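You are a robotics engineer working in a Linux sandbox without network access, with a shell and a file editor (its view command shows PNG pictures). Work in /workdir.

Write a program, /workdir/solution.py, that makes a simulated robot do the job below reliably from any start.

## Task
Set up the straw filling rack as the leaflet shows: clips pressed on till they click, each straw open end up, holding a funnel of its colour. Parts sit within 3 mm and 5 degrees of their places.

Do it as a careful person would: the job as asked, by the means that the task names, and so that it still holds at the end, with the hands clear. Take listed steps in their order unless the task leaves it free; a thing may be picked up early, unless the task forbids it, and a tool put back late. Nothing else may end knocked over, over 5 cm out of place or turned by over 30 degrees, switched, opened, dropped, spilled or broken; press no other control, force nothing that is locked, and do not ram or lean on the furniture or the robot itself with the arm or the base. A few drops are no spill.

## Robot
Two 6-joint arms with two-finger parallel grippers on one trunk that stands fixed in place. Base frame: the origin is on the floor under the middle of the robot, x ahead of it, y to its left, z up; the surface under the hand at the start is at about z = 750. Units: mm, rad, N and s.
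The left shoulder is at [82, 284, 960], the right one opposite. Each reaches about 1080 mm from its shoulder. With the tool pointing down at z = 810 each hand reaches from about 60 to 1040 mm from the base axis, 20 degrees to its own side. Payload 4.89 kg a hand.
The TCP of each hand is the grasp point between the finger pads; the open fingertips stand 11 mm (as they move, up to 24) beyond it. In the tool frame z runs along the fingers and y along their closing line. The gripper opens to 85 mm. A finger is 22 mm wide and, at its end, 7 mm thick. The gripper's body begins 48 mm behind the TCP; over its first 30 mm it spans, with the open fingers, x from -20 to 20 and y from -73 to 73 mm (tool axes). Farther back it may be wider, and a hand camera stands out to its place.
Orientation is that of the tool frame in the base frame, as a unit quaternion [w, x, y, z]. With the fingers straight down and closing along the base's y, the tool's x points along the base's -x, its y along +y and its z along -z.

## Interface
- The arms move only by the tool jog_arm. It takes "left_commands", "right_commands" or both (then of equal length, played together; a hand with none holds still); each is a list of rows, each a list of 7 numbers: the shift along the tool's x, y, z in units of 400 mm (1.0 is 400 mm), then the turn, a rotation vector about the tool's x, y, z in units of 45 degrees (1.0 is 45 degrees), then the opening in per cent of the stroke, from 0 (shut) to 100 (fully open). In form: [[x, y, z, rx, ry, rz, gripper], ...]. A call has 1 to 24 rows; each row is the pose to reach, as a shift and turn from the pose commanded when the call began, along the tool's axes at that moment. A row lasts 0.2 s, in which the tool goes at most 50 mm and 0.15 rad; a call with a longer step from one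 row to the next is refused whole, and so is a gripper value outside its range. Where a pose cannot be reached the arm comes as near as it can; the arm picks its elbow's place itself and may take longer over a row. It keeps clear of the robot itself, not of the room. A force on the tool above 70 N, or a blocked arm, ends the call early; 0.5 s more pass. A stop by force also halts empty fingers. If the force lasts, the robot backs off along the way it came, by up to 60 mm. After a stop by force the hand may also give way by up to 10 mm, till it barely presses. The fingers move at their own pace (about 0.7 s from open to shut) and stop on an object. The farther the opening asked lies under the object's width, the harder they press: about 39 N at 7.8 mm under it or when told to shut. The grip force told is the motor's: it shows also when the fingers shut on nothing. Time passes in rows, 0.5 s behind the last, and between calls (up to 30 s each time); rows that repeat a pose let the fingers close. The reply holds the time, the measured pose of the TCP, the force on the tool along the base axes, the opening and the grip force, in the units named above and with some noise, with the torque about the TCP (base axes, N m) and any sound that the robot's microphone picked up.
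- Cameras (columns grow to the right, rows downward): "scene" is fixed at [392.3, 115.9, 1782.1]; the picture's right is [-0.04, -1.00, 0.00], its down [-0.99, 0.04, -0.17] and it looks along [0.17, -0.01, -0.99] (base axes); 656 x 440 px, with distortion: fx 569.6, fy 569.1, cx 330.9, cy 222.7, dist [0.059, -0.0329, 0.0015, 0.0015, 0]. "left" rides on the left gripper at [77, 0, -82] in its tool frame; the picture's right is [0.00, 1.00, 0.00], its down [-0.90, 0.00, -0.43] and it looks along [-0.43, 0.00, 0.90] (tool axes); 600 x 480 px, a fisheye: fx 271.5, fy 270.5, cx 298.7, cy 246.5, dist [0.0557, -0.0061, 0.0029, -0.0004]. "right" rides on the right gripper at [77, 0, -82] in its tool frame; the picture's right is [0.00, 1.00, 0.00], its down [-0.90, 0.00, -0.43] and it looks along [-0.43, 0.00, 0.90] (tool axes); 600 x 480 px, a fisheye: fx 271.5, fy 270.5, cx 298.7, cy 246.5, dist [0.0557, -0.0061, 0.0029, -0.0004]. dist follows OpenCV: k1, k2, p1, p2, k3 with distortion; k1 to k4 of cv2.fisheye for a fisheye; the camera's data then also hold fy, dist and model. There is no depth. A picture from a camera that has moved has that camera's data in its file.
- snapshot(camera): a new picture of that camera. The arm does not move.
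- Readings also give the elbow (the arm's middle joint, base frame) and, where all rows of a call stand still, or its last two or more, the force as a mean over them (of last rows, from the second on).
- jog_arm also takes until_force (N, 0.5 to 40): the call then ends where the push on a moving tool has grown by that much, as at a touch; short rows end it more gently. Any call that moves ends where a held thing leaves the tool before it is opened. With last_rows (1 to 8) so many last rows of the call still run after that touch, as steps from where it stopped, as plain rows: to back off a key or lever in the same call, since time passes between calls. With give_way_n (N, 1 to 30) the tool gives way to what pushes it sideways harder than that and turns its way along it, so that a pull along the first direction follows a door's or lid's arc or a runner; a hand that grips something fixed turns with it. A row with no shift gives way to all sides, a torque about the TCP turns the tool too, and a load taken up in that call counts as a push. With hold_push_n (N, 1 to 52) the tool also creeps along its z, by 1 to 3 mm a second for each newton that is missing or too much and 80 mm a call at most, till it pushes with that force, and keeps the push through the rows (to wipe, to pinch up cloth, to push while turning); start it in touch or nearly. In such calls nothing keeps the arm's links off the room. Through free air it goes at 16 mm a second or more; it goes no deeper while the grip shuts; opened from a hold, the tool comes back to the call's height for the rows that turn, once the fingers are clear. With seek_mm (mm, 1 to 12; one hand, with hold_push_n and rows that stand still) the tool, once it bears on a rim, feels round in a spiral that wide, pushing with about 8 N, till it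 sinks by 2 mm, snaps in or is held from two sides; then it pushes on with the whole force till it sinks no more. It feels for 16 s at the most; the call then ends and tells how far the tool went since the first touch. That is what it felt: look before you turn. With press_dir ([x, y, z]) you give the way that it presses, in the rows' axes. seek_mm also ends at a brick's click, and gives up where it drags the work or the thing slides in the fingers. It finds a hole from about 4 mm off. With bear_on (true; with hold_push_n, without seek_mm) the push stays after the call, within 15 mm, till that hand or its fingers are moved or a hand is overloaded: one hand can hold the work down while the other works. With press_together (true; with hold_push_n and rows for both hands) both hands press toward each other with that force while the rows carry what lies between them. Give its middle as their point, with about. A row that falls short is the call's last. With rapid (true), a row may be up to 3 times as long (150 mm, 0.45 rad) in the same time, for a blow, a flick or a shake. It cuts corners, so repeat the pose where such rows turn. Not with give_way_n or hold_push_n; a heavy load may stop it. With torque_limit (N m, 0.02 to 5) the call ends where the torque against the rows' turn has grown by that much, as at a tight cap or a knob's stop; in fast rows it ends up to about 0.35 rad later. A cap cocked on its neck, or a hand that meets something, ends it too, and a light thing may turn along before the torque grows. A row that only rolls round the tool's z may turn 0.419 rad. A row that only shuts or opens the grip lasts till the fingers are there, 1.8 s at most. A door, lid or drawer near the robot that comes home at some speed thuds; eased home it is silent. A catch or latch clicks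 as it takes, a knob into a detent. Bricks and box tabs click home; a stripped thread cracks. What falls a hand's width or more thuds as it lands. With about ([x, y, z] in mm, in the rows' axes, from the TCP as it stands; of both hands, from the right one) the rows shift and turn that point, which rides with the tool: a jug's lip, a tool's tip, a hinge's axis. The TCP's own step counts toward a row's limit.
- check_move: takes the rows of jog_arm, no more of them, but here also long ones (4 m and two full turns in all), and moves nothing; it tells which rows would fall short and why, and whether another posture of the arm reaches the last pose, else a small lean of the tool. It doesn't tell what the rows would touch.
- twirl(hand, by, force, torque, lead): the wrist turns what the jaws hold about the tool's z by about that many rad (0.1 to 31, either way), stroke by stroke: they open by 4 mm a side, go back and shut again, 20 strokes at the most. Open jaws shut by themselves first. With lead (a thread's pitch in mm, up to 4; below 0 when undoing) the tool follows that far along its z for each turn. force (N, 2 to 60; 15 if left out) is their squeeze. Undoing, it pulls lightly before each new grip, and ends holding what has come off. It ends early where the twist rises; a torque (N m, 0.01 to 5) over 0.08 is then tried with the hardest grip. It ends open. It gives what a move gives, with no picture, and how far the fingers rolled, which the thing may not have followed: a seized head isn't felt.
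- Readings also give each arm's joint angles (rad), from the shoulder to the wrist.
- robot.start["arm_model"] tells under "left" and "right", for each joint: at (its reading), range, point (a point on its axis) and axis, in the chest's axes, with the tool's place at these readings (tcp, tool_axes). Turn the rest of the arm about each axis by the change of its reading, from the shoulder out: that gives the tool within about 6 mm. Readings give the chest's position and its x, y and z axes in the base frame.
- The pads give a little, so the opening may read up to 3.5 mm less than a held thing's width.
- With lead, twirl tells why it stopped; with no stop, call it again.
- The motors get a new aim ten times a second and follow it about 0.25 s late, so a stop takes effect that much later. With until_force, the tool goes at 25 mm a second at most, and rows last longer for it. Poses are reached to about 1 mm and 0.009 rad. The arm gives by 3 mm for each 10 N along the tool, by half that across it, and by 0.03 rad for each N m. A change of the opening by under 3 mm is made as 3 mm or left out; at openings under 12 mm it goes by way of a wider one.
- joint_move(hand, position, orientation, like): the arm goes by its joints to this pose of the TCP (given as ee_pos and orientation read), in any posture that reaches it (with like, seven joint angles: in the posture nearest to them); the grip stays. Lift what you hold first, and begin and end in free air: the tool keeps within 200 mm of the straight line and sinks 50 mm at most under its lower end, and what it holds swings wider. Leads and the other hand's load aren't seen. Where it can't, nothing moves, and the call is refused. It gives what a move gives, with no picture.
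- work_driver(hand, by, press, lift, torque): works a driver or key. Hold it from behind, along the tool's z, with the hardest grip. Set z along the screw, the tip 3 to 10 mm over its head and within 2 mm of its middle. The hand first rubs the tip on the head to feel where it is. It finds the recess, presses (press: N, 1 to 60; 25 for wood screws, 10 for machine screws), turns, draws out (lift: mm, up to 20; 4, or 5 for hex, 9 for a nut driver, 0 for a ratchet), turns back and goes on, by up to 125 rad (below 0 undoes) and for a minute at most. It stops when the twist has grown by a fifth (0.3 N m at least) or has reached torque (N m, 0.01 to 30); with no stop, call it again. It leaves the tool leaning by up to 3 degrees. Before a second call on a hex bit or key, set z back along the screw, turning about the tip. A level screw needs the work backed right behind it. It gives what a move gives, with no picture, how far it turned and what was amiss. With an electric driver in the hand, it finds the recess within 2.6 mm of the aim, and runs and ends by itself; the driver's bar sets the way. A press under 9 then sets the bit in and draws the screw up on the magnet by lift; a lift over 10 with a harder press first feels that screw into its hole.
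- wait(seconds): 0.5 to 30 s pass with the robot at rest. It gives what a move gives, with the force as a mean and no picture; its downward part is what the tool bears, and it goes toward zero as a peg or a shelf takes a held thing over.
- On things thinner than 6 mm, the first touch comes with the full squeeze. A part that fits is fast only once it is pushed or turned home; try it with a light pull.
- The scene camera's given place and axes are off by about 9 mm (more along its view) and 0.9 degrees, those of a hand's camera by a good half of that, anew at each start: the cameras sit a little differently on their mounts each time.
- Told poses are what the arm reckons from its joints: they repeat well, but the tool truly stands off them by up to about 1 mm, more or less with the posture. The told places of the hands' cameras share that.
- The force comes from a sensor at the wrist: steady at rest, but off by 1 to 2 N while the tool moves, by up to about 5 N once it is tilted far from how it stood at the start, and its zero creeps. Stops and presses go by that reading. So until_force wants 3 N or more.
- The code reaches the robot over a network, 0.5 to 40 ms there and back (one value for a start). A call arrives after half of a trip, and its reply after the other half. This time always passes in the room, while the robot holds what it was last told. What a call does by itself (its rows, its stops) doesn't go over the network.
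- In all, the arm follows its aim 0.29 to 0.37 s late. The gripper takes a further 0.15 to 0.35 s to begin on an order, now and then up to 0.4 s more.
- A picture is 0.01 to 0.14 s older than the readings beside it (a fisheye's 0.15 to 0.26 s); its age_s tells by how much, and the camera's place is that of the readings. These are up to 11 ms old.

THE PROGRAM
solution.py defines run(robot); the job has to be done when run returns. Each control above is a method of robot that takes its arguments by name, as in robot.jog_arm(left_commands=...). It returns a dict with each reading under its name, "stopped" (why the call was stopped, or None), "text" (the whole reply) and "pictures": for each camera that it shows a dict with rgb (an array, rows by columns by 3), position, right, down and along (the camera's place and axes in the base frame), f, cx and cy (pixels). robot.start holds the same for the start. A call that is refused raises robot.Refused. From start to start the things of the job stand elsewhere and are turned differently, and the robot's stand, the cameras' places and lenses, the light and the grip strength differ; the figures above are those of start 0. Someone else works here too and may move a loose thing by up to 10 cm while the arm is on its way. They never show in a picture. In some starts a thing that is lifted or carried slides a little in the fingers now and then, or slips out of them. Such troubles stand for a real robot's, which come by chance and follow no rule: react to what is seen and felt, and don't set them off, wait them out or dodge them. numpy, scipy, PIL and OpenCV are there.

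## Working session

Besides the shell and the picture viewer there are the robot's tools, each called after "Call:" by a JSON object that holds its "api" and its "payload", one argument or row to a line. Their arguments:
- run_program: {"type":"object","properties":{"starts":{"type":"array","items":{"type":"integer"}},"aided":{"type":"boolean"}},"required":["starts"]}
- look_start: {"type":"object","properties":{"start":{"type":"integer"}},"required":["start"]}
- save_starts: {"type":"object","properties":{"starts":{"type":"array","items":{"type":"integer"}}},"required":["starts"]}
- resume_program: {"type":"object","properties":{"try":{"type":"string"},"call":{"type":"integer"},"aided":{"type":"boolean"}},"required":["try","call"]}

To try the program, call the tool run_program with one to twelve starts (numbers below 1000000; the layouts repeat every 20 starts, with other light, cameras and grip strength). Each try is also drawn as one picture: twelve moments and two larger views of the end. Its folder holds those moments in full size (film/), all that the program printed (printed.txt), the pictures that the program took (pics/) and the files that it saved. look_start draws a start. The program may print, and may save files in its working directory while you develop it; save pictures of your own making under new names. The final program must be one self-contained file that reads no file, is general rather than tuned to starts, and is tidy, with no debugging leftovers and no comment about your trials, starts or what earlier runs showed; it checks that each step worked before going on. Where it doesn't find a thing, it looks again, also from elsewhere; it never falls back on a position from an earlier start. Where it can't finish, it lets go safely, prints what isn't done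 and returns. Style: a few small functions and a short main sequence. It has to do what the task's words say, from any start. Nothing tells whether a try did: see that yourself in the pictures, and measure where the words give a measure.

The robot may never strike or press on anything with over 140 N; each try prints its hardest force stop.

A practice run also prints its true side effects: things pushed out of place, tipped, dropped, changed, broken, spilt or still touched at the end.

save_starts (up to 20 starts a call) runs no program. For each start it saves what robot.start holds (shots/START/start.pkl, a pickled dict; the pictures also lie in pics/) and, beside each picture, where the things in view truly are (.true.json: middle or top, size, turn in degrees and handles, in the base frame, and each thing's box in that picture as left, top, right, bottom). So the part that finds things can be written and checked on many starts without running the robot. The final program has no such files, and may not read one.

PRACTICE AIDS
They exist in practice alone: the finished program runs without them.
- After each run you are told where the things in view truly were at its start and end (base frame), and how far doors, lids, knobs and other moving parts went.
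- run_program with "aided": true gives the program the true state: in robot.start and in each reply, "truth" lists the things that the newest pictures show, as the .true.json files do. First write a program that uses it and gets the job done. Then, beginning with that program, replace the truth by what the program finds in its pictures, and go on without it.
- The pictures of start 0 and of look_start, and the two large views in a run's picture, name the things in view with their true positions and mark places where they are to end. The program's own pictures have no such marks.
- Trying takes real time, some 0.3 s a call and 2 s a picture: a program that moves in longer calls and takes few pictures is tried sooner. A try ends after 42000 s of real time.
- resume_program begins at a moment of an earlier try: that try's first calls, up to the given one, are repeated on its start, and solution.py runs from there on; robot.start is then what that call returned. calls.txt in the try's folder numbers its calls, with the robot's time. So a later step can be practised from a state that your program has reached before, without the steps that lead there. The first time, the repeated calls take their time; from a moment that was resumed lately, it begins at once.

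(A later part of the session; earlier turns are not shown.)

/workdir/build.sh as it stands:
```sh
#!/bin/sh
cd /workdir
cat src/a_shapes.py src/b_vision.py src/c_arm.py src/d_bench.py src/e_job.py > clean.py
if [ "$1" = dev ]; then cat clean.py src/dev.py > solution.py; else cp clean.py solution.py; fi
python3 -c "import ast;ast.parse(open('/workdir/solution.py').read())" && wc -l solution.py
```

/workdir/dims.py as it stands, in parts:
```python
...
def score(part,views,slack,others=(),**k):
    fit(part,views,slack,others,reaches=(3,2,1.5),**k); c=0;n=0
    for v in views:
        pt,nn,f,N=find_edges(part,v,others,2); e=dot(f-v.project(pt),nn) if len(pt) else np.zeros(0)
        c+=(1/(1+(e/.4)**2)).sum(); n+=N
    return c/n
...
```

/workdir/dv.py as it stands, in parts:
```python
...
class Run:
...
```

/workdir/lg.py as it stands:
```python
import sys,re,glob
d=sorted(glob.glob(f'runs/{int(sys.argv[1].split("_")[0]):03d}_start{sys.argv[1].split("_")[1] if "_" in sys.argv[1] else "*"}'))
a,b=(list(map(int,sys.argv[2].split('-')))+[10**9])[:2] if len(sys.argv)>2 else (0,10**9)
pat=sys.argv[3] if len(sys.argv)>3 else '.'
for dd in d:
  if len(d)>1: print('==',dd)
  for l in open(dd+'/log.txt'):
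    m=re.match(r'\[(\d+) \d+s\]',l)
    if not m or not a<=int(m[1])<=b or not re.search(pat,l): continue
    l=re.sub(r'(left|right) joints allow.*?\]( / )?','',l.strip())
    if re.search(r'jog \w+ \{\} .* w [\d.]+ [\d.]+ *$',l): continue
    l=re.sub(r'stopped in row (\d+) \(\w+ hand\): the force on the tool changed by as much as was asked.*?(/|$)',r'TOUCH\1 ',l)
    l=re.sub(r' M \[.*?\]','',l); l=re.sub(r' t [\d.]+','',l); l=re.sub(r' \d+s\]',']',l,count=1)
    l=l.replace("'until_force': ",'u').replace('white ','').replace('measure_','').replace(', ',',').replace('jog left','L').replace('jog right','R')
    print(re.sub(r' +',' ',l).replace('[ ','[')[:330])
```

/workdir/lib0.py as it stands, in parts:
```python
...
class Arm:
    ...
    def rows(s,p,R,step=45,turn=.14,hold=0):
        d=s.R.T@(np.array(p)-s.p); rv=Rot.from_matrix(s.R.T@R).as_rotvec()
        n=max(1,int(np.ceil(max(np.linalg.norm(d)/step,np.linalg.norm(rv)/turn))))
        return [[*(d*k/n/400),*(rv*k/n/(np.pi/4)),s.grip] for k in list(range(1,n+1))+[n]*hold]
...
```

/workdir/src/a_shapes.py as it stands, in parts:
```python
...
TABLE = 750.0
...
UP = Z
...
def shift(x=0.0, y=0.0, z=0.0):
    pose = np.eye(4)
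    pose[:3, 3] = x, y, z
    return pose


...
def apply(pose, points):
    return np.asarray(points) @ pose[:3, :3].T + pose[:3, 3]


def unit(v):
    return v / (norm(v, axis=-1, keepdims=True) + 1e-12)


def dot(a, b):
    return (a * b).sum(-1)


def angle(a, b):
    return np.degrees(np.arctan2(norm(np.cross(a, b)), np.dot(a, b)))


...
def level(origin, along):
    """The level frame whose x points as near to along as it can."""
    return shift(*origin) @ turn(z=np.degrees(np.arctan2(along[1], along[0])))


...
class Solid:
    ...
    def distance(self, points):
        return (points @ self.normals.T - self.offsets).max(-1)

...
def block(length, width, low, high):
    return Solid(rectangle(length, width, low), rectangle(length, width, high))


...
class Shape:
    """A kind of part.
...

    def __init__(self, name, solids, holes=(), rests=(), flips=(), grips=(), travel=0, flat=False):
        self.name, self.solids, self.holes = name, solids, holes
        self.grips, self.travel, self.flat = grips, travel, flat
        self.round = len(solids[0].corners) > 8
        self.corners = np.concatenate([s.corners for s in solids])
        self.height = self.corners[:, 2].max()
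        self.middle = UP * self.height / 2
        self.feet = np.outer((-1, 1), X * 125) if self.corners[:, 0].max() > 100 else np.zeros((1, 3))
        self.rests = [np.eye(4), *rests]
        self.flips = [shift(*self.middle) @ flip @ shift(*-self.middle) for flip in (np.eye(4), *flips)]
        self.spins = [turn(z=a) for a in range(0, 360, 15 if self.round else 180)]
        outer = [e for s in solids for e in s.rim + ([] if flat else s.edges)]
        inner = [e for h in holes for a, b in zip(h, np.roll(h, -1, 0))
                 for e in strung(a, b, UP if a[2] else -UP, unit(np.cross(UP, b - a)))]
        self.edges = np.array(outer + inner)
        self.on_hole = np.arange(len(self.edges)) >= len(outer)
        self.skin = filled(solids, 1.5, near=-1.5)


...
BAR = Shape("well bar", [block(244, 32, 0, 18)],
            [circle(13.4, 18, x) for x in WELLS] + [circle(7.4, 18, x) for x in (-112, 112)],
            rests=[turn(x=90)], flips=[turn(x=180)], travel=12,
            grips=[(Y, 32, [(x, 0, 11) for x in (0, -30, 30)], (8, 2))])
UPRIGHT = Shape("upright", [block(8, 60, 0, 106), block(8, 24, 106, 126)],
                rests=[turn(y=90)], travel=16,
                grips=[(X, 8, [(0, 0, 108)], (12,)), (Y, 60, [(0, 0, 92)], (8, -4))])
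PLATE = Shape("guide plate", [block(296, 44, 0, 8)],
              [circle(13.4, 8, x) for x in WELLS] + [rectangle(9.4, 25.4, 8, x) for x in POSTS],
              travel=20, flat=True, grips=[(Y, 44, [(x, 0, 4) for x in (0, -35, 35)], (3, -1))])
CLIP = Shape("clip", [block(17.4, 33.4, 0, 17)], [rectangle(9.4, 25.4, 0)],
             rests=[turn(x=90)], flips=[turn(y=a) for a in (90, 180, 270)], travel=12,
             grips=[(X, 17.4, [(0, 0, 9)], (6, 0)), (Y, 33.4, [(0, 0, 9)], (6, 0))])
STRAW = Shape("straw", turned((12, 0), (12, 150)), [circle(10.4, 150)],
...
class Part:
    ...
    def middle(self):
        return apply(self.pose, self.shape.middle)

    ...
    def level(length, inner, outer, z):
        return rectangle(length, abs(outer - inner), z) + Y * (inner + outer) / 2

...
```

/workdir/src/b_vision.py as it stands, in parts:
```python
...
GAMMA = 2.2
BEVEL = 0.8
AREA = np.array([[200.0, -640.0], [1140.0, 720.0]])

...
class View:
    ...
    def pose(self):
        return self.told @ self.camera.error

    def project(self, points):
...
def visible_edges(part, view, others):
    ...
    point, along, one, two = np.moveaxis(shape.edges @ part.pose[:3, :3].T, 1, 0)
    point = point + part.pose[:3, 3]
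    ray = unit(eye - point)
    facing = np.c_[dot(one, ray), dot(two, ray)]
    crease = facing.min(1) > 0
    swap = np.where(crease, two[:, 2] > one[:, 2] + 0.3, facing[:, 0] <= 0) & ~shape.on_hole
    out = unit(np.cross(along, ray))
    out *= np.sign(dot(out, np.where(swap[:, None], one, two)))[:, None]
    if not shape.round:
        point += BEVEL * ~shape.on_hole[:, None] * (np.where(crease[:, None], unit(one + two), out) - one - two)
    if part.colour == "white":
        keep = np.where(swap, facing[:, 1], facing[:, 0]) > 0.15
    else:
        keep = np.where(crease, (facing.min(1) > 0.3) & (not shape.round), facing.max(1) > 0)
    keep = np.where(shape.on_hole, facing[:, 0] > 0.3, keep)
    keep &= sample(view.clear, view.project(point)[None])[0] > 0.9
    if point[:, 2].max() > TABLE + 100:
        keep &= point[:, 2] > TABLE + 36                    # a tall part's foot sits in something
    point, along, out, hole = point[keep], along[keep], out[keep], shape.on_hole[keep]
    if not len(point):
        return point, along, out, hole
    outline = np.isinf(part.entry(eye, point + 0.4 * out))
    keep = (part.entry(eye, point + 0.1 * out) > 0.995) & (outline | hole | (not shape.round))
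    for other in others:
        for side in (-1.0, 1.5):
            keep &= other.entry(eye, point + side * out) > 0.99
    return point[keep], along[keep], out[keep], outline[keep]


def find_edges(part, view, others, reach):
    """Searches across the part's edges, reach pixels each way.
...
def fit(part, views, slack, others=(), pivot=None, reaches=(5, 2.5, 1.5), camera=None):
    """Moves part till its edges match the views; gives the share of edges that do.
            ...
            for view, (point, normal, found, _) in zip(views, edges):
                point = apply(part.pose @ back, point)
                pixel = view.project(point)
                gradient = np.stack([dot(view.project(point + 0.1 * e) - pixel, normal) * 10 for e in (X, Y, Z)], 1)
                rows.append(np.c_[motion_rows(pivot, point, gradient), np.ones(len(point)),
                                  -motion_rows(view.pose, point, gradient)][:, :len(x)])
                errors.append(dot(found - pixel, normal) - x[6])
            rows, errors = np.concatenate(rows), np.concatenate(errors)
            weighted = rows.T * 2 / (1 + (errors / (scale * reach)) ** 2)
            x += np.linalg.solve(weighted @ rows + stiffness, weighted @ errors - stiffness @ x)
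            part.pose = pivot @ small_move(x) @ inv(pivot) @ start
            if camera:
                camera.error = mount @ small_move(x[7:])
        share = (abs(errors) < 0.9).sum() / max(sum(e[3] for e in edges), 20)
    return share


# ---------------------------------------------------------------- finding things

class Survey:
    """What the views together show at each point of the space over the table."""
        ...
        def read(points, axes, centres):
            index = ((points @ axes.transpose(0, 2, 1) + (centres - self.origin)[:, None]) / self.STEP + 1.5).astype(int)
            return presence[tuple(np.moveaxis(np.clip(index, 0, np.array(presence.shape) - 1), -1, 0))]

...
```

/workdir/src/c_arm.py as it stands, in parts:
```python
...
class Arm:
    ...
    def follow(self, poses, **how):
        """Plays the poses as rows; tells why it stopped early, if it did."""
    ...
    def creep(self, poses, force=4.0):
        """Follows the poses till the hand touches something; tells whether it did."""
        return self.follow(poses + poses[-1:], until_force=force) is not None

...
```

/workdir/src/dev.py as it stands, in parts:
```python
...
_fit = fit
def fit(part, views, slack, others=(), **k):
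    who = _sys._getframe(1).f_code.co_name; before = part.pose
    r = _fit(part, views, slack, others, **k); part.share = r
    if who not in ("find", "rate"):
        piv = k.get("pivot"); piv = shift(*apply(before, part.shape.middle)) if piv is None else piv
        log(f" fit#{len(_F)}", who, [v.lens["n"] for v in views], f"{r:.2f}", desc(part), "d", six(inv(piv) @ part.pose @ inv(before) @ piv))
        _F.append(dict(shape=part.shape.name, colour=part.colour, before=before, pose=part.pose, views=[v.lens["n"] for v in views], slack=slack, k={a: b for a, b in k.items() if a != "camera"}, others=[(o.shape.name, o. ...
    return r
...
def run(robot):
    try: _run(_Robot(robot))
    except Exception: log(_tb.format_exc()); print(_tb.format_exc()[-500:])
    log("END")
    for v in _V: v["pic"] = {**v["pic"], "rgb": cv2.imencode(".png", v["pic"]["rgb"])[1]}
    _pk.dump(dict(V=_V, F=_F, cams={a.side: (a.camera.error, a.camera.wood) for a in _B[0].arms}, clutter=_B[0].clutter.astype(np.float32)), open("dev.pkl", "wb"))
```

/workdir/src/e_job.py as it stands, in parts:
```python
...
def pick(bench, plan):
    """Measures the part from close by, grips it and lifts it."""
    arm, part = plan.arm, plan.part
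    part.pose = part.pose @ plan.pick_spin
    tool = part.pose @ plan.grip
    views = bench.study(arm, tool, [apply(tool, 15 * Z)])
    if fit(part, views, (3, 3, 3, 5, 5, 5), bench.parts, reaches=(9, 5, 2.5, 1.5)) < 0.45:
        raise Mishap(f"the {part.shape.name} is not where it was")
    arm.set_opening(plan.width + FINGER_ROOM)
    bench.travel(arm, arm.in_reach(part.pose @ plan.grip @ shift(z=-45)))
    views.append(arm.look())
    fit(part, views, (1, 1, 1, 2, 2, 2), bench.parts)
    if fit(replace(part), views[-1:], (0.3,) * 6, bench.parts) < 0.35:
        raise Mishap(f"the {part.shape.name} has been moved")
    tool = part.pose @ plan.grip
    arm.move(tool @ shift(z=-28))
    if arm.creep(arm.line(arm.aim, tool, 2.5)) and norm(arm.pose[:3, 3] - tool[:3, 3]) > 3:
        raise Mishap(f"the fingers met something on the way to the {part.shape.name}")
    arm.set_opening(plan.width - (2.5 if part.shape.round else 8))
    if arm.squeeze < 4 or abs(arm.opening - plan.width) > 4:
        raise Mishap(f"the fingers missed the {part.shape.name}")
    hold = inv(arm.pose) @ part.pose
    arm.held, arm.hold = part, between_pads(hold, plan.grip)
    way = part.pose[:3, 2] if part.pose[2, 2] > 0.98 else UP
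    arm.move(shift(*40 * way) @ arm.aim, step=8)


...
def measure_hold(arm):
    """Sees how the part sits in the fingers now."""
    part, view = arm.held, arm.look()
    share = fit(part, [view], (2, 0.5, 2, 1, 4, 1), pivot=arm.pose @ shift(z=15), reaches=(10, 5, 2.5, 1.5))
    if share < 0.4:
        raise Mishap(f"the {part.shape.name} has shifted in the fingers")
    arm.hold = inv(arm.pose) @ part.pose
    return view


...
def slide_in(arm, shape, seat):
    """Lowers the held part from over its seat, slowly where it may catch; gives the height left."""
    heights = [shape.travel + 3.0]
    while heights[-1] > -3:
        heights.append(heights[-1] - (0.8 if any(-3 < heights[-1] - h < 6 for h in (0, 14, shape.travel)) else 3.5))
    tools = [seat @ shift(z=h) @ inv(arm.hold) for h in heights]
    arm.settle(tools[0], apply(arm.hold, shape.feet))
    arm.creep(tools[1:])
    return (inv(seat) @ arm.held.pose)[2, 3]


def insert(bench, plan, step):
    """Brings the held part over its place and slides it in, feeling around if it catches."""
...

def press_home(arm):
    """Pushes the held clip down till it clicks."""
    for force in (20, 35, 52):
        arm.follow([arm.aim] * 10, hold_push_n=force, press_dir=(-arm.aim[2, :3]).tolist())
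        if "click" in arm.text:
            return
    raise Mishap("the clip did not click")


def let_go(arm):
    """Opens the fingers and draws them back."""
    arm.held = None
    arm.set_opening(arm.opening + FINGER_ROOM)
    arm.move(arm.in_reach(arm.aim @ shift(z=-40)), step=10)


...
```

View /workdir/v/a.png

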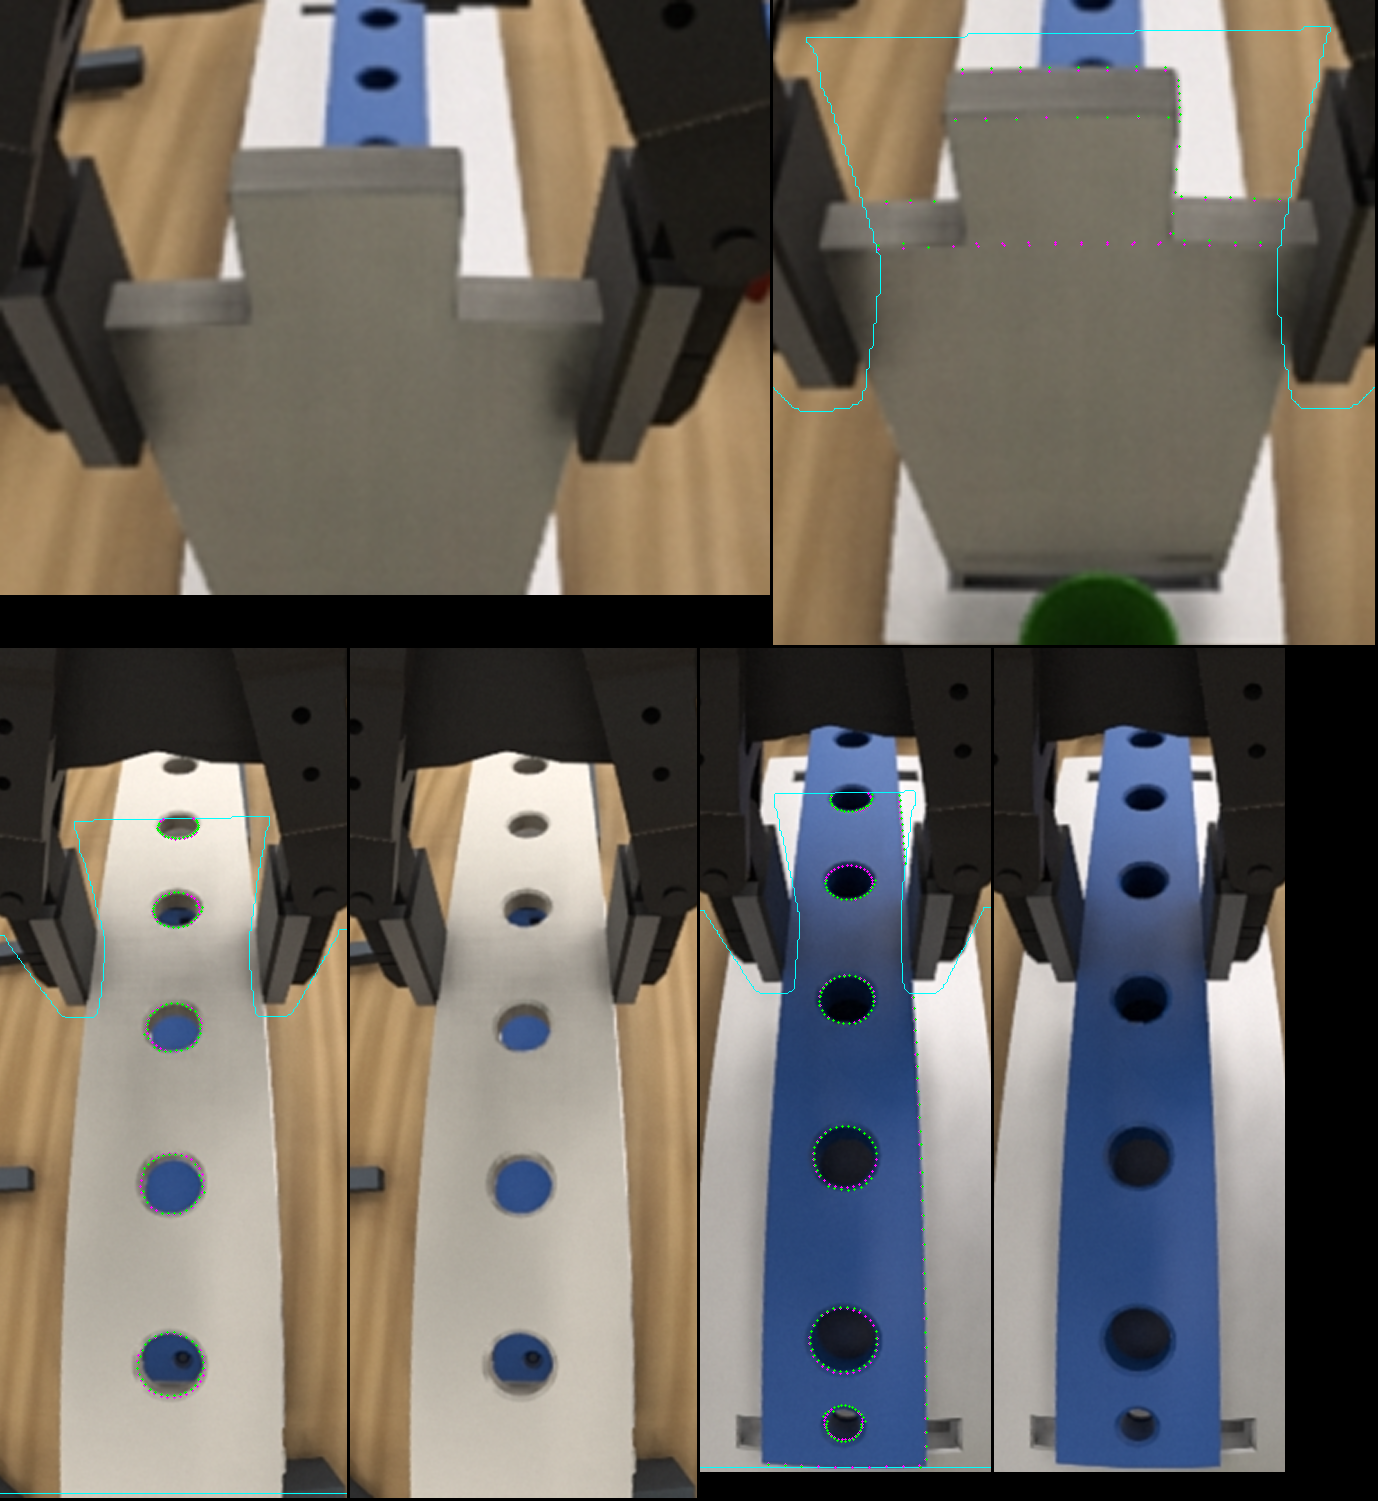

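```bash
cd /workdir && python3 - <<'E'
s=open('src/b_vision.py').read()
s=s.replace('''    if not shape.round:
        point += BEVEL * ~shape.on_hole[:, None] * (np.where(crease[:, None], unit(one + two), out) - one - two)
''','''    worn = point + shape.bevel * ~shape.on_hole[:, None] * (np.where(crease[:, None], unit(one + two), out) - one - two)
''').replace("BEVEL = 0.8\n","")
s=s.replace("point, along, out, hole = point[keep], along[keep]","point, worn, along, out, hole = point[keep], worn[keep], along[keep]")
s=s.replace("    return point[keep], along[keep], out[keep], outline[keep]","    return worn[keep], along[keep], out[keep], outline[keep]")
s=s.replace("    if point[:, 2].max() > TABLE + 100:","    if point[:, 2].min() < TABLE + 28 and point[:, 2].max() > TABLE + 100:")
open('src/b_vision.py','w').write(s)
s=open('src/a_shapes.py').read()
s=s.replace("travel=0, flat=False):","travel=0, bevel=0, flat=False):").replace("self.grips, self.travel, self.flat = grips, travel, flat","self.grips, self.travel, self.bevel = grips, travel, bevel")
s=s.replace('''        outer = [e for s in solids for e in s.rim + ([] if flat else s.edges)]
''','''        outer = [e for s in solids for e in s.rim + ([] if flat else s.edges)
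                 if self.round or min(other.distance(e[0] + 0.2 * (e[2] - e[3])) for other in solids) > 0]
''')
open('src/a_shapes.py','w').write(s)
E
cat > t13.py <<'E'
import dv
from dims import *
R=Run('12'); p,vs,o,f=R.fit(40); T=level([*p.middle[:2],750.2],p.pose[:3,0])
h,hv,_,_=R.fit(49)
C=Shape('clip',[block(18.4,34.4,0,18)])
cases=[(C,'blue',T,vs,(2,2,.2,.01,.01,2),[]),(C,'blue',level(h.pose[:3,3],h.pose[:3,0]),hv,(2,2,2,.3,.3,2),[])]
for j in (12,18,26,20,16,4,6,9,28,30,44):
    p,vs,o,f=R.fit(j); cases.append((p.shape,p.colour,level(p.pose[:3,3],p.pose[:3,0]) if j!=30 else p.pose,vs,(1,1,1,.1,.1,1),[q for q in o if q.shape in(UPRIGHT,BAR,PLATE)]))
print([c[0].name[:5] for c in cases])
for r in (0,.4,.8,1.2,1.6):
    for c in cases: c[0].bevel=r
    print(r,np.array([score(Part(s,c,T),vs,sl,o) for s,c,T,vs,sl,o in cases]))
# signed residual (mm) per edge group of the upright
UPRIGHT.bevel=0
from collections import defaultdict
G=defaultdict(list)
for s,c,T,vs,sl,o in cases:
    if s is UPRIGHT or s is C:
        s.bevel=0; p=Part(s,c,T); fit(p,vs,sl,o)
        for v in vs:
            pt,n,f,N=find_edges(p,v,o,2.5); e=dot(f-v.project(pt),n)*norm(pt-v.pose[:3,3],axis=1)/275; q=apply(inv(p.pose),pt)
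            for a,b in zip(q,e): G[s.name,'top' if a[2]>s.height-.1 else 'tab' if a[2]>106.1 else 'shoulder' if a[2]>105.9 else 'side' if a[2]>.1 else 'foot'].append(b)
for k,v in G.items(): print(k,len(v),np.percentile(v,[25,50,75]))
E
python3 t13.py
```

```text
['clip', 'clip', 'uprig', 'uprig', 'uprig', 'uprig', 'uprig', 'well ', 'well ', 'base', 'guide', 'guide', 'uprig']
0 [0.35 0.66 0.55 0.49 0.45 0.58 0.58 0.49 0.57 0.78 0.65 0.55 0.47]
0.4 [0.4  0.69 0.6  0.6  0.59 0.64 0.56 0.49 0.53 0.77 0.64 0.49 0.53]
0.8 [0.48 0.67 0.64 0.69 0.71 0.68 0.54 0.47 0.51 0.7  0.64 0.45 0.57]
1.2 [0.52 0.63 0.65 0.7  0.74 0.66 0.54 0.46 0.48 0.61 0.63 0.42 0.61]
1.6 [0.53 0.62 0.6  0.63 0.67 0.57 0.54 0.44 0.46 0.51 0.61 0.46 0.62]
('clip', 'top') 78 [-0.38 -0.27 -0.12]
('clip', 'side') 32 [-0.4  -0.23 -0.14]
('clip', 'foot') 18 [-0.24 -0.16 -0.04]
('upright', 'shoulder') 390 [-0.32 -0.16  0.01]
('upright', 'side') 551 [-0.4  -0.23 -0.08]
('upright', 'top') 363 [-0.34 -0.21 -0.05]
('upright', 'tab') 191 [-0.49 -0.23  0.04]
('upright', 'foot') 1 [-0.23 -0.23 -0.23]
```

```bash
cd /workdir && python3 - <<'E'
s=open('src/a_shapes.py').read()
s=s.replace("block(17.4, 33.4, 0, 17)","block(18.4, 34.4, 0, 17.6)").replace("(X, 17.4, [(0, 0, 9)], (6, 0)), (Y, 33.4,","(X, 18.4, [(0, 0, 9)], (6, 0)), (Y, 34.4,").replace("270)], travel=12,","270)], travel=12, bevel=1.1,").replace("travel=16,","travel=16, bevel=1.1,")
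open('src/a_shapes.py','w').write(s)
s=open('src/b_vision.py').read()
s=s.replace("weighted = rows.T * 2 / (1 + (errors / (scale * reach)) ** 2)","weighted = rows.T * min(2, 100 * len(views) / (len(rows) + 1)) / (1 + (errors / (scale * reach)) ** 2)")
s=s.replace('''

# ---------------------------------------------------------------- finding things''','''

def best_fit(part, views, starts, others=(), pivot=None):
    """Fits part from each (pose, slack) and keeps the first result that no other clearly beats."""
    trials = [replace(part, pose=pose) for pose, _ in starts]
    others = [o for o in others if o is not part]
    shares = [fit(trial, views, slack, others, pivot, (9, 5, 2.5, 1.5)) for trial, (_, slack) in zip(trials, starts)]
    share, part.pose = next((s, t.pose) for s, t in zip(shares, trials) if s > max(shares) - 0.1)
    return share


def measure(part, views, others):
    """Fits a part that rests on something, as standing straight if the views allow it."""
    starts = [(part.pose, (3, 3, 3, 5, 5, 5))]
    if angle(part.pose[:3, 2], UP) < 12:
        starts.insert(0, (level(part.middle, part.pose[:3, 0]) @ shift(*-part.shape.middle), (3, 3, 2, 0.1, 0.1, 5)))
    return best_fit(part, views, starts, others)


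# ---------------------------------------------------------------- finding things''')
open('src/b_vision.py','w').write(s)
s=open('src/e_job.py').read()
s=s.replace("if fit(part, views, (3, 3, 3, 5, 5, 5), bench.parts, reaches=(9, 5, 2.5, 1.5)) < 0.45:","if measure(part, views, bench.parts) < 0.4:")
s=s.replace("    fit(part, views, (1, 1, 1, 2, 2, 2), bench.parts)\n","    measure(part, views, bench.parts)\n")
s=s.replace("fit(replace(part), views[-1:], (0.3,) * 6, bench.parts)","fit(part, views[-1:], (0.2, 0.2, 0.05, 0.01, 0.01, 0.2), bench.parts)")
s=s.replace("    share = fit(part, [view], (2, 0.5, 2, 1, 4, 1), pivot=arm.pose @ shift(z=15), reaches=(10, 5, 2.5, 1.5))\n",
'''    starts = [(part.pose, slack) for slack in ((0.4, 0.3, 0.15, 0.15, 0.3, 0.2), (4, 0.3, 4, 0.5, 6, 0.5))]
    share = best_fit(part, [view], starts, pivot=arm.pose @ shift(z=15))
''')
s=s.replace('''if "click" in arm.text:''','''if "snap" in arm.text or "click" in arm.text:''')
s=s.replace("    arm.creep(tools[1:])\n","    arm.creep(tools[1:])\n")
open('src/e_job.py','w').write(s)
s=open('src/dev.py').read()
s=s.replace("def fit(part, views, slack, others=(), **k):\n    who = _sys._getframe(1).f_code.co_name; before = part.pose\n    r = _fit(part, views, slack, others, **k); part.share = r\n    if who not in (\"find\", \"rate\"):",
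"_best_fit = best_fit\ndef best_fit(part, views, starts, others=(), **k): return fit(part, views, starts, others, _f=_best_fit, **k)\ndef fit(part, views, slack, others=(), *a, _f=_fit, **k):\n    fr = _sys._getframe(1 if _f is _fit else 2); who = fr.f_code.co_name; before = part.pose\n    if who == 'measure': who = fr.f_back.f_code.co_name\n    r = _f(part, views, slack, others, *a, **k); part.share = r\n    if who not in (\"find\", \"best_fit\"):")
open('src/dev.py','w').write(s)
E
./build.sh dev
```

```text
1134 solution.py
```

Call:
{"api": "run_program", "payload": {
  "starts": [0,1],
  "aided": true
}}

```text
start 0: the program ran to its end; ended at 455 s after 225 calls; force stops 0; side effects: none; picture: runs/013_start0/film.png
truly, at the start (base frame, mm): filling rack base middle [550.0, 127.0, 767.0], turned -88.0 degrees; well bar middle [644.0, 106.0, 773.0], turned -87.0 degrees; guide plate middle [735.0, 97.0, 768.0], turned -83.0 degrees; white upright middle [697.0, 368.0, 820.0], turned -127.0 degrees; white upright middle [667.0, 328.0, 820.0], turned -127.0 degrees; red straw middle [539.0, 357.0, 832.0], turned -90.0 degrees; red funnel middle [425.0, 122.0, 772.0], turned -91.0 degrees; red straw middle [494.0, 397.0, 832.0], turned -90.0 degrees; red funnel middle [668.0, -103.0, 772.0], turned -171.0 degrees; yellow straw middle [495.0, 317.0, 832.0], turned -90.0 degrees; yellow funnel middle [831.0, -201.0, 772.0], turned -17.0 degrees; yellow straw middle [538.0, 397.0, 832.0], turned -90.0 degrees; yellow funnel middle [739.0, -105.0, 772.0], turned -55.0 degrees; green straw middle [495.0, 357.0, 832.0], turned -90.0 degrees; green funnel middle [711.0, -170.0, 772.0], turned 50.0 degrees; green straw middle [539.0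, 317.0, 832.0], turned -90.0 degrees
truly, at the end (base frame, mm): filling rack base middle [550.0, 127.0, 767.0], turned -88.0 degrees; well bar middle [549.0, 127.0, 781.0], turned -88.0 degrees; guide plate middle [550.0, 127.0, 866.0], turned -88.0 degrees; white upright middle [554.0, -5.0, 819.0], turned 92.0 degrees; white upright middle [546.0, 259.0, 819.0], turned 92.0 degrees; red straw middle [539.0, 357.0, 832.0], turned -90.0 degrees; red funnel middle [425.0, 122.0, 772.0], turned -91.0 degrees; red straw middle [494.0, 397.0, 832.0], turned -90.0 degrees; red funnel middle [668.0, -103.0, 772.0], turned -171.0 degrees; yellow straw middle [495.0, 317.0, 832.0], turned -90.0 degrees; yellow funnel middle [831.0, -201.0, 772.0], turned -17.0 degrees; yellow straw middle [538.0, 397.0, 832.0], turned -90.0 degrees; yellow funnel middle [739.0, -105.0, 772.0], turned -55.0 degrees; green straw middle [495.0, 357.0, 832.0], turned -90.0 degrees; green funnel middle [711.0, -170.0, 772.0], turned 50.0 degrees; green straw middle [539.0, 317.0, 832.0], turned -90.0 degrees
~~^^^^^^^^^^^^^^^
  File "solution.py", line 1068, in run
    mount(bench, step)
    ~~~~~^^^^^^^^^^^^^
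  File "solution.py", line 1054, in mount
    let_go(arm)
    ~~~~~~^^^^^
  File "solution.py", line 1033, in let_go
    arm.move(arm.in_reach(arm.aim @ shift(z=-40)), step=10)
    ~~~~~~~~^^^^^^^^^^^^^^^^^^^^^^^^^^^^^^^^^^^^^^^^^^^^^^^
  File "solution.py", line 687, in move
    raise Mishap(f"the {self.side} arm was stopped on its way")
<run_path>.Mishap: the left arm was stopped on its way

start 1: the program ran to its end; ended at 471 s after 232 calls; force stops 0; side effects: none; picture: runs/013_start1/film.png
truly, at the start (base frame, mm): filling rack base middle [596.0, 103.0, 767.0], turned 107.0 degrees; well bar middle [760.0, 128.0, 773.0], turned -88.0 degrees; guide plate middle [837.0, 130.0, 768.0], turned -88.0 degrees; white upright middle [801.0, 385.0, 820.0], turned -94.0 degrees; white upright middle [798.0, 335.0, 820.0], turned -94.0 degrees; red straw middle [592.0, 382.0, 832.0], turned -61.0 degrees; red funnel middle [853.0, -190.0, 772.0], turned 170.0 degrees; red straw middle [534.0, 396.0, 832.0], turned -61.0 degrees; red funnel middle [441.0, -92.0, 772.0], turned 141.0 degrees; yellow straw middle [573.0, 326.0, 832.0], turned -61.0 degrees; yellow funnel middle [533.0, -267.0, 772.0], turned -51.0 degrees; yellow straw middle [572.0, 417.0, 832.0], turned -61.0 degrees; yellow funnel middle [489.0, -180.0, 772.0], turned 89.0 degrees; green straw middle [553.0, 361.0, 832.0], turned -61.0 degrees; green funnel middle [846.0, -65.0, 772.0], turned -22.0 degrees; green straw middle [611.0, 347.0, 832.0], turned -61.0 degrees
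truly, at the end (base frame, mm): filling rack base middle [596.0, 103.0, 767.0], turned 107.0 degrees; well bar middle [595.0, 103.0, 781.0], turned -73.0 degrees; guide plate middle [595.0, 103.0, 866.0], turned -73.0 degrees; white upright middle [634.0, -23.0, 819.0], turned -73.0 degrees; white upright middle [557.0, 229.0, 819.0], turned -73.0 degrees; red straw middle [592.0, 382.0, 832.0], turned -61.0 degrees; red funnel middle [853.0, -190.0, 772.0], turned 170.0 degrees; red straw middle [534.0, 396.0, 832.0], turned -61.0 degrees; red funnel middle [441.0, -92.0, 772.0], turned 141.0 degrees; yellow straw middle [573.0, 326.0, 832.0], turned -61.0 degrees; yellow funnel middle [533.0, -267.0, 772.0], turned -51.0 degrees; yellow straw middle [572.0, 417.0, 832.0], turned -61.0 degrees; yellow funnel middle [489.0, -180.0, 772.0], turned 89.0 degrees; green straw middle [553.0, 361.0, 832.0], turned -61.0 degrees; green funnel middle [846.0, -65.0, 772.0], turned -22.0 degrees; green straw middle [611.0, 347.0, 832.0], turned -61.0 degrees
~^^^^^^^^^^^^^^^
  File "solution.py", line 1068, in run
    mount(bench, step)
    ~~~~~^^^^^^^^^^^^^
  File "solution.py", line 1054, in mount
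    let_go(arm)
    ~~~~~~^^^^^
  File "solution.py", line 1033, in let_go
    arm.move(arm.in_reach(arm.aim @ shift(z=-40)), step=10)
    ~~~~~~~~^^^^^^^^^^^^^^^^^^^^^^^^^^^^^^^^^^^^^^^^^^^^^^^
  File "solution.py", line 687, in move
    raise Mishap(f"the {self.side} arm was stopped on its way")
<run_path>.Mishap: the right arm was stopped on its way
```

```bash
cd /workdir && python3 lg.py 13 0 'SLIDE|PLACED|PLAN' | cut -c1-170; tail -n 22 runs/013_start0/log.txt | head -8 | cut -c1-400;  grep hold_push runs/013_start1/log.txt | cut -c1-300; sed -n '220,226p' runs/013_start0/calls.txt | cut -c1-200
```

```text
== runs/013_start0
[56] PLAN left blue well bar [643.3 106.75 773.43] yaw 93.20 tilt 1.17 cost 2.40 w 32 grip [0. 0. 32.52] lean 0
[87] SLIDE left -0.29
[97] PLACED blue well bar 0 [0.43 0.91] [-0.07 -0.18 -0.27]
[97] PLAN left upright [667.02 328.04 820.49] yaw -127.15 tilt 0.13 cost 0.82 w 60 grip [0. 0. 102.97] lean 0
[125] SLIDE left 0.02
[131] PLACED upright -132.0 [0.27 0.18] [-0.03 0.02 0.21]
[131] PLAN left upright [697.27 368.32 819.04] yaw 53.28 tilt 0.54 cost 1.05 w 60 grip [2.28 0. 102.73] lean 12
[155] SLIDE left -0.66
[161] PLACED upright 132.0 [0.37 0.04] [0.25 0.21 -0.02]
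[161] PLAN left guide plate [734.93 96.85 768.15] yaw 97.10 tilt 0.39 cost 2.88 w 44 grip [0. 0. 23.06] lean 0
[190] SLIDE left -0.99
[200] PLACED guide plate 0 [0.52 0.19] [0.2 0.02 -0.48]
[200] PLAN left blue clip [392.11 -27.46 759.5 ] yaw 175.01 tilt 0.65 cost 2.22 w 18.4 grip [0. 0. 33.38] lean 0
[222] SLIDE left 3.23
== runs/013_start1
[56] PLAN left blue well bar [759.5 127.97 773.08] yaw 92.04 tilt 0.58 cost 3.81 w 32 grip [0. 0. 32.52] lean 0
[97] SLIDE left -1.06
[107] PLACED blue well bar 0 [0.68 0.84] [-0.07 -0.32 -0.5 ]
[107] PLAN left upright [798.23 334.94 819.92] yaw 86.29 tilt 0.31 cost 0.56 w 8 grip [0. 0. 120.48] lean 0
[129] SLIDE left 0.17
[135] PLACED upright -132.0 [0.31 0.38] [0.55 0.14 0.09]
[135] PLAN left upright [801.16 385.24 820.56] yaw 86.96 tilt 0.73 cost 0.64 w 8 grip [0. 0. 120.48] lean 0
[156] SLIDE left 0.06
[162] PLACED upright 132.0 [0.35 0.23] [0.45 0.09 -0.15]
[162] PLAN left guide plate [837.5 130.69 768.1 ] yaw 92.03 tilt 0.32 cost 3.33 w 44 grip [-35. 0. 23.06] lean 0
[195] SLIDE left -1.45
[205] PLACED guide plate 0 [0.61 0.2 ] [0.18 -0.24 -0.53]
[205] PLAN right blue clip [758.58 -108.81 758.89] yaw -117.27 tilt 1.11 cost 2.54 w 18.4 grip [0. 0. 33.38] lean 0
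[227] SLIDE left 4.71
[222 414s]   jog left {'until_force': 4.0} t 447.8 [545.4, 258.6, 905.2] F [-0.2, -0.2, 1.2] M [0.03, 0.04, -0.01] w 18.0 31.9 stopped in row 16 (left hand): the force on the tool changed by as much as was asked; the commanded pose now lies on the row's line, as far along as the tool got
[222 414s] SLIDE left 3.23
[223 418s]   jog left {'hold_push_n': 20} t 450.5 [545.6, 258.3, 903.8] F [-4.0, 0.2, 18.0] M [0.02, 0.48, 0.0] w 18.0 32.9 heard: snap
[225 421s] MISHAP the left arm was stopped on its way
[225 421s] Traceback (most recent call last):
  File "solution.py", line 1130, in run
    try: _run(_Robot(robot))
         ~~~~^^^^^^^^^^^^^^^
[228 425s]   jog right {'hold_push_n': 20} t 460.8 [561.9, 230.7, 908.1] F [-0.6, -0.8, 19.8] M [-0.07, -0.03, 0.0] w 17.9 27.5 
[229 430s]   jog right {'hold_push_n': 35} t 463.4 [561.6, 231.9, 906.1] F [-3.8, -2.0, 34.1] M [-0.07, 0.0, -0.03] w 17.9 28.1 
[230 434s]   jog right {'hold_push_n': 52} t 466.1 [561.5, 233.7, 902.9] F [-7.6, -1.2, 51.8] M [0.29, -0.16, 0.0] w 18.4 28.9 heard: snap
220 442.6 s jog_arm
221 444.2 s jog_arm
222 447.8 s jog_arm
223 450.5 s jog_arm
224 452.9 s jog_arm
225 454.8 s jog_arm
```

```bash
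cd /workdir && cat > solution.py <<'E'
def run(robot):
    def p(n,r): print(n,r['right_ee_pos'],r['right_ft_force'],r['right_grip_width'])
    p('start',robot.start); p('wait',robot.wait(seconds=1))
    for i in range(4): p('up4',robot.jog_arm(right_commands=[[0,0,-.01,0,0,0,12.2]]*3))
E
```

```text
(no output)
```

Call:
{"api": "resume_program", "payload": {
  "try": "013_start1",
  "call": 230
}}

```text
start 1: the program ran to its end; ended at 473 s after 5 calls; force stops 0; side effects: fr clip1 is still touched; picture: runs/014_start1/film.png
truly, at the start (base frame, mm): filling rack base middle [596.0, 103.0, 767.0], turned 107.0 degrees; well bar middle [760.0, 128.0, 773.0], turned -88.0 degrees; guide plate middle [837.0, 130.0, 768.0], turned -88.0 degrees; white upright middle [801.0, 385.0, 820.0], turned -94.0 degrees; white upright middle [798.0, 335.0, 820.0], turned -94.0 degrees; red straw middle [592.0, 382.0, 832.0], turned -61.0 degrees; red funnel middle [853.0, -190.0, 772.0], turned 170.0 degrees; red straw middle [534.0, 396.0, 832.0], turned -61.0 degrees; red funnel middle [441.0, -92.0, 772.0], turned 141.0 degrees; yellow straw middle [573.0, 326.0, 832.0], turned -61.0 degrees; yellow funnel middle [533.0, -267.0, 772.0], turned -51.0 degrees; yellow straw middle [572.0, 417.0, 832.0], turned -61.0 degrees; yellow funnel middle [489.0, -180.0, 772.0], turned 89.0 degrees; green straw middle [553.0, 361.0, 832.0], turned -61.0 degrees; green funnel middle [846.0, -65.0, 772.0], turned -22.0 degrees; green straw middle [611.0, 347.0, 832.0], turned -61.0 degrees
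truly, at the end (base frame, mm): filling rack base middle [596.0, 103.0, 767.0], turned 107.0 degrees; well bar middle [595.0, 103.0, 781.0], turned -73.0 degrees; guide plate middle [596.0, 106.0, 867.0], turned -74.0 degrees; white upright middle [634.0, -22.0, 819.0], turned -73.0 degrees; white upright middle [559.0, 231.0, 819.0], turned -73.0 degrees; red straw middle [592.0, 382.0, 832.0], turned -61.0 degrees; red funnel middle [853.0, -190.0, 772.0], turned 170.0 degrees; red straw middle [534.0, 396.0, 832.0], turned -61.0 degrees; red funnel middle [441.0, -92.0, 772.0], turned 141.0 degrees; yellow straw middle [573.0, 326.0, 832.0], turned -61.0 degrees; yellow funnel middle [533.0, -267.0, 772.0], turned -51.0 degrees; yellow straw middle [572.0, 417.0, 832.0], turned -61.0 degrees; yellow funnel middle [489.0, -180.0, 772.0], turned 89.0 degrees; green straw middle [553.0, 361.0, 832.0], turned -61.0 degrees; green funnel middle [846.0, -65.0, 772.0], turned -22.0 degrees; green straw middle [611.0, 347.0, 832.0], turned -61.0 degrees
start [561.3, 233.5, 902.7] [-7.6, -1.2, 51.8] 18.4
wait [561.3, 233.5, 902.7] [-8.0, -1.1, 51.7] 18.4
up4 [561.8, 233.7, 902.8] [-7.0, -0.9, 45.2] 18.4
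up4 [562.4, 233.7, 903.0] [-5.7, -0.1, 37.7] 18.4
up4 [562.7, 233.5, 903.1] [-4.2, 0.8, 30.7] 18.4
up4 [562.8, 233.1, 903.2] [-2.4, 1.8, 23.2] 17.9
```

```bash
cd /workdir && python3 - <<'E'
s=open('src/e_job.py').read()
a=s.index("def press_home"); b=s.index("def let_go")
s=s[:a]+'''def press_home(arm):
    """Pushes the held clip down till it clicks, and eases off again; tells whether it clicked."""
    idle = arm.force[2]
    for force in (15, 25, 35, 44, 52, 52):
        arm.follow([arm.aim] * 10, hold_push_n=force, press_dir=(-arm.aim[2, :3]).tolist())
        clicked = "snap" in arm.text or "click" in arm.text
        if clicked:
            break
    for _ in range(8):
        if arm.force[2] > idle + 1.5:
            arm.follow([shift(z=0.6 + (arm.force[2] - idle) / 3) @ arm.aim] * 3)
    return clicked


'''+s[b:]
open('src/e_job.py','w').write(s)
E
sed -i 's/print(_tb.format_exc()\[-500:\])/print(_tb.format_exc().splitlines()[-1])/' src/dev.py; ./build.sh dev
```

```text
1139 solution.py
```

Call:
{"api": "run_program", "payload": {
  "starts": [0,1],
  "aided": true
}}

```text
start 0: the program ran to its end; ended at 568 s after 292 calls; force stops 0; side effects: fr straw0 is still touched; picture: runs/015_start0/film.png
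truly, at the start (base frame, mm): filling rack base middle [550.0, 127.0, 767.0], turned -88.0 degrees; well bar middle [644.0, 106.0, 773.0], turned -87.0 degrees; guide plate middle [735.0, 97.0, 768.0], turned -83.0 degrees; white upright middle [697.0, 368.0, 820.0], turned -127.0 degrees; white upright middle [667.0, 328.0, 820.0], turned -127.0 degrees; red straw middle [539.0, 357.0, 832.0], turned -90.0 degrees; red funnel middle [425.0, 122.0, 772.0], turned -91.0 degrees; red straw middle [494.0, 397.0, 832.0], turned -90.0 degrees; red funnel middle [668.0, -103.0, 772.0], turned -171.0 degrees; yellow straw middle [495.0, 317.0, 832.0], turned -90.0 degrees; yellow funnel middle [831.0, -201.0, 772.0], turned -17.0 degrees; yellow straw middle [538.0, 397.0, 832.0], turned -90.0 degrees; yellow funnel middle [739.0, -105.0, 772.0], turned -55.0 degrees; green straw middle [495.0, 357.0, 832.0], turned -90.0 degrees; green funnel middle [711.0, -170.0, 772.0], turned 50.0 degrees; green straw middle [539.0, 317.0, 832.0], turned -90.0 degrees
truly, at the end (base frame, mm): filling rack base middle [550.0, 127.0, 767.0], turned -88.0 degrees; well bar middle [549.0, 127.0, 781.0], turned -88.0 degrees; guide plate middle [549.0, 127.0, 866.0], turned -88.0 degrees; white upright middle [553.0, -5.0, 819.0], turned 92.0 degrees; white upright middle [546.0, 259.0, 819.0], turned 92.0 degrees; red straw middle [603.0, 199.0, 1010.0], turned 133.0 degrees; red funnel middle [425.0, 122.0, 772.0], turned -91.0 degrees; red straw middle [494.0, 397.0, 832.0], turned -90.0 degrees; red funnel middle [668.0, -103.0, 772.0], turned -171.0 degrees; yellow straw middle [495.0, 317.0, 832.0], turned -90.0 degrees; yellow funnel middle [831.0, -201.0, 772.0], turned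 -17.0 degrees; yellow straw middle [538.0, 397.0, 832.0], turned -90.0 degrees; yellow funnel middle [739.0, -105.0, 772.0], turned -55.0 degrees; green straw middle [495.0, 357.0, 832.0], turned -90.0 degrees; green funnel middle [711.0, -170.0, 772.0], turned 50.0 degrees; green straw middle [539.0, 317.0, 832.0], turned -90.0 degrees
<run_path>.Mishap: the well bar is not where it was put

start 1: the program ran to its end; ended at 1034 s after 549 calls; force stops 0; side effects: fr funnel1 is still touched; picture: runs/015_start1/film.png
truly, at the start (base frame, mm): filling rack base middle [596.0, 103.0, 767.0], turned 107.0 degrees; well bar middle [760.0, 128.0, 773.0], turned -88.0 degrees; guide plate middle [837.0, 130.0, 768.0], turned -88.0 degrees; white upright middle [801.0, 385.0, 820.0], turned -94.0 degrees; white upright middle [798.0, 335.0, 820.0], turned -94.0 degrees; red straw middle [592.0, 382.0, 832.0], turned -61.0 degrees; red funnel middle [853.0, -190.0, 772.0], turned 170.0 degrees; red straw middle [534.0, 396.0, 832.0], turned -61.0 degrees; red funnel middle [441.0, -92.0, 772.0], turned 141.0 degrees; yellow straw middle [573.0, 326.0, 832.0], turned -61.0 degrees; yellow funnel middle [533.0, -267.0, 772.0], turned -51.0 degrees; yellow straw middle [572.0, 417.0, 832.0], turned -61.0 degrees; yellow funnel middle [489.0, -180.0, 772.0], turned 89.0 degrees; green straw middle [553.0, 361.0, 832.0], turned -61.0 degrees; green funnel middle [846.0, -65.0, 772.0], turned -22.0 degrees; green straw middle [611.0, 347.0, 832.0], turned -61.0 degrees
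truly, at the end (base frame, mm): filling rack base middle [596.0, 103.0, 767.0], turned 107.0 degrees; well bar middle [595.0, 103.0, 781.0], turned -73.0 degrees; guide plate middle [595.0, 103.0, 866.0], turned -73.0 degrees; white upright middle [557.0, 229.0, 819.0], turned -73.0 degrees; white upright middle [634.0, -23.0, 819.0], turned -73.0 degrees; red straw middle [578.0, 158.0, 851.0], turned -129.0 degrees; red funnel middle [853.0, -190.0, 772.0], turned 170.0 degrees; red straw middle [567.0, 194.0, 851.0], turned -111.0 degrees; red funnel middle [621.0, 220.0, 1013.0], turned 146.0 degrees; yellow straw middle [600.0, 86.0, 851.0], turned -169.0 degrees; yellow funnel middle [533.0, -267.0, 772.0], turned -51.0 degrees; yellow straw middle [589.0, 122.0, 851.0], turned 160.0 degrees; yellow funnel middle [489.0, -180.0, 772.0], turned 89.0 degrees; green straw middle [622.0, 13.0, 851.0], turned -131.0 degrees; green funnel middle [846.0, -65.0, 772.0], turned -22.0 degrees; green straw middle [612.0, 49.0, 851.0], turned -124.0 degrees
<run_path>.Mishap: the straw is not where it was put
```

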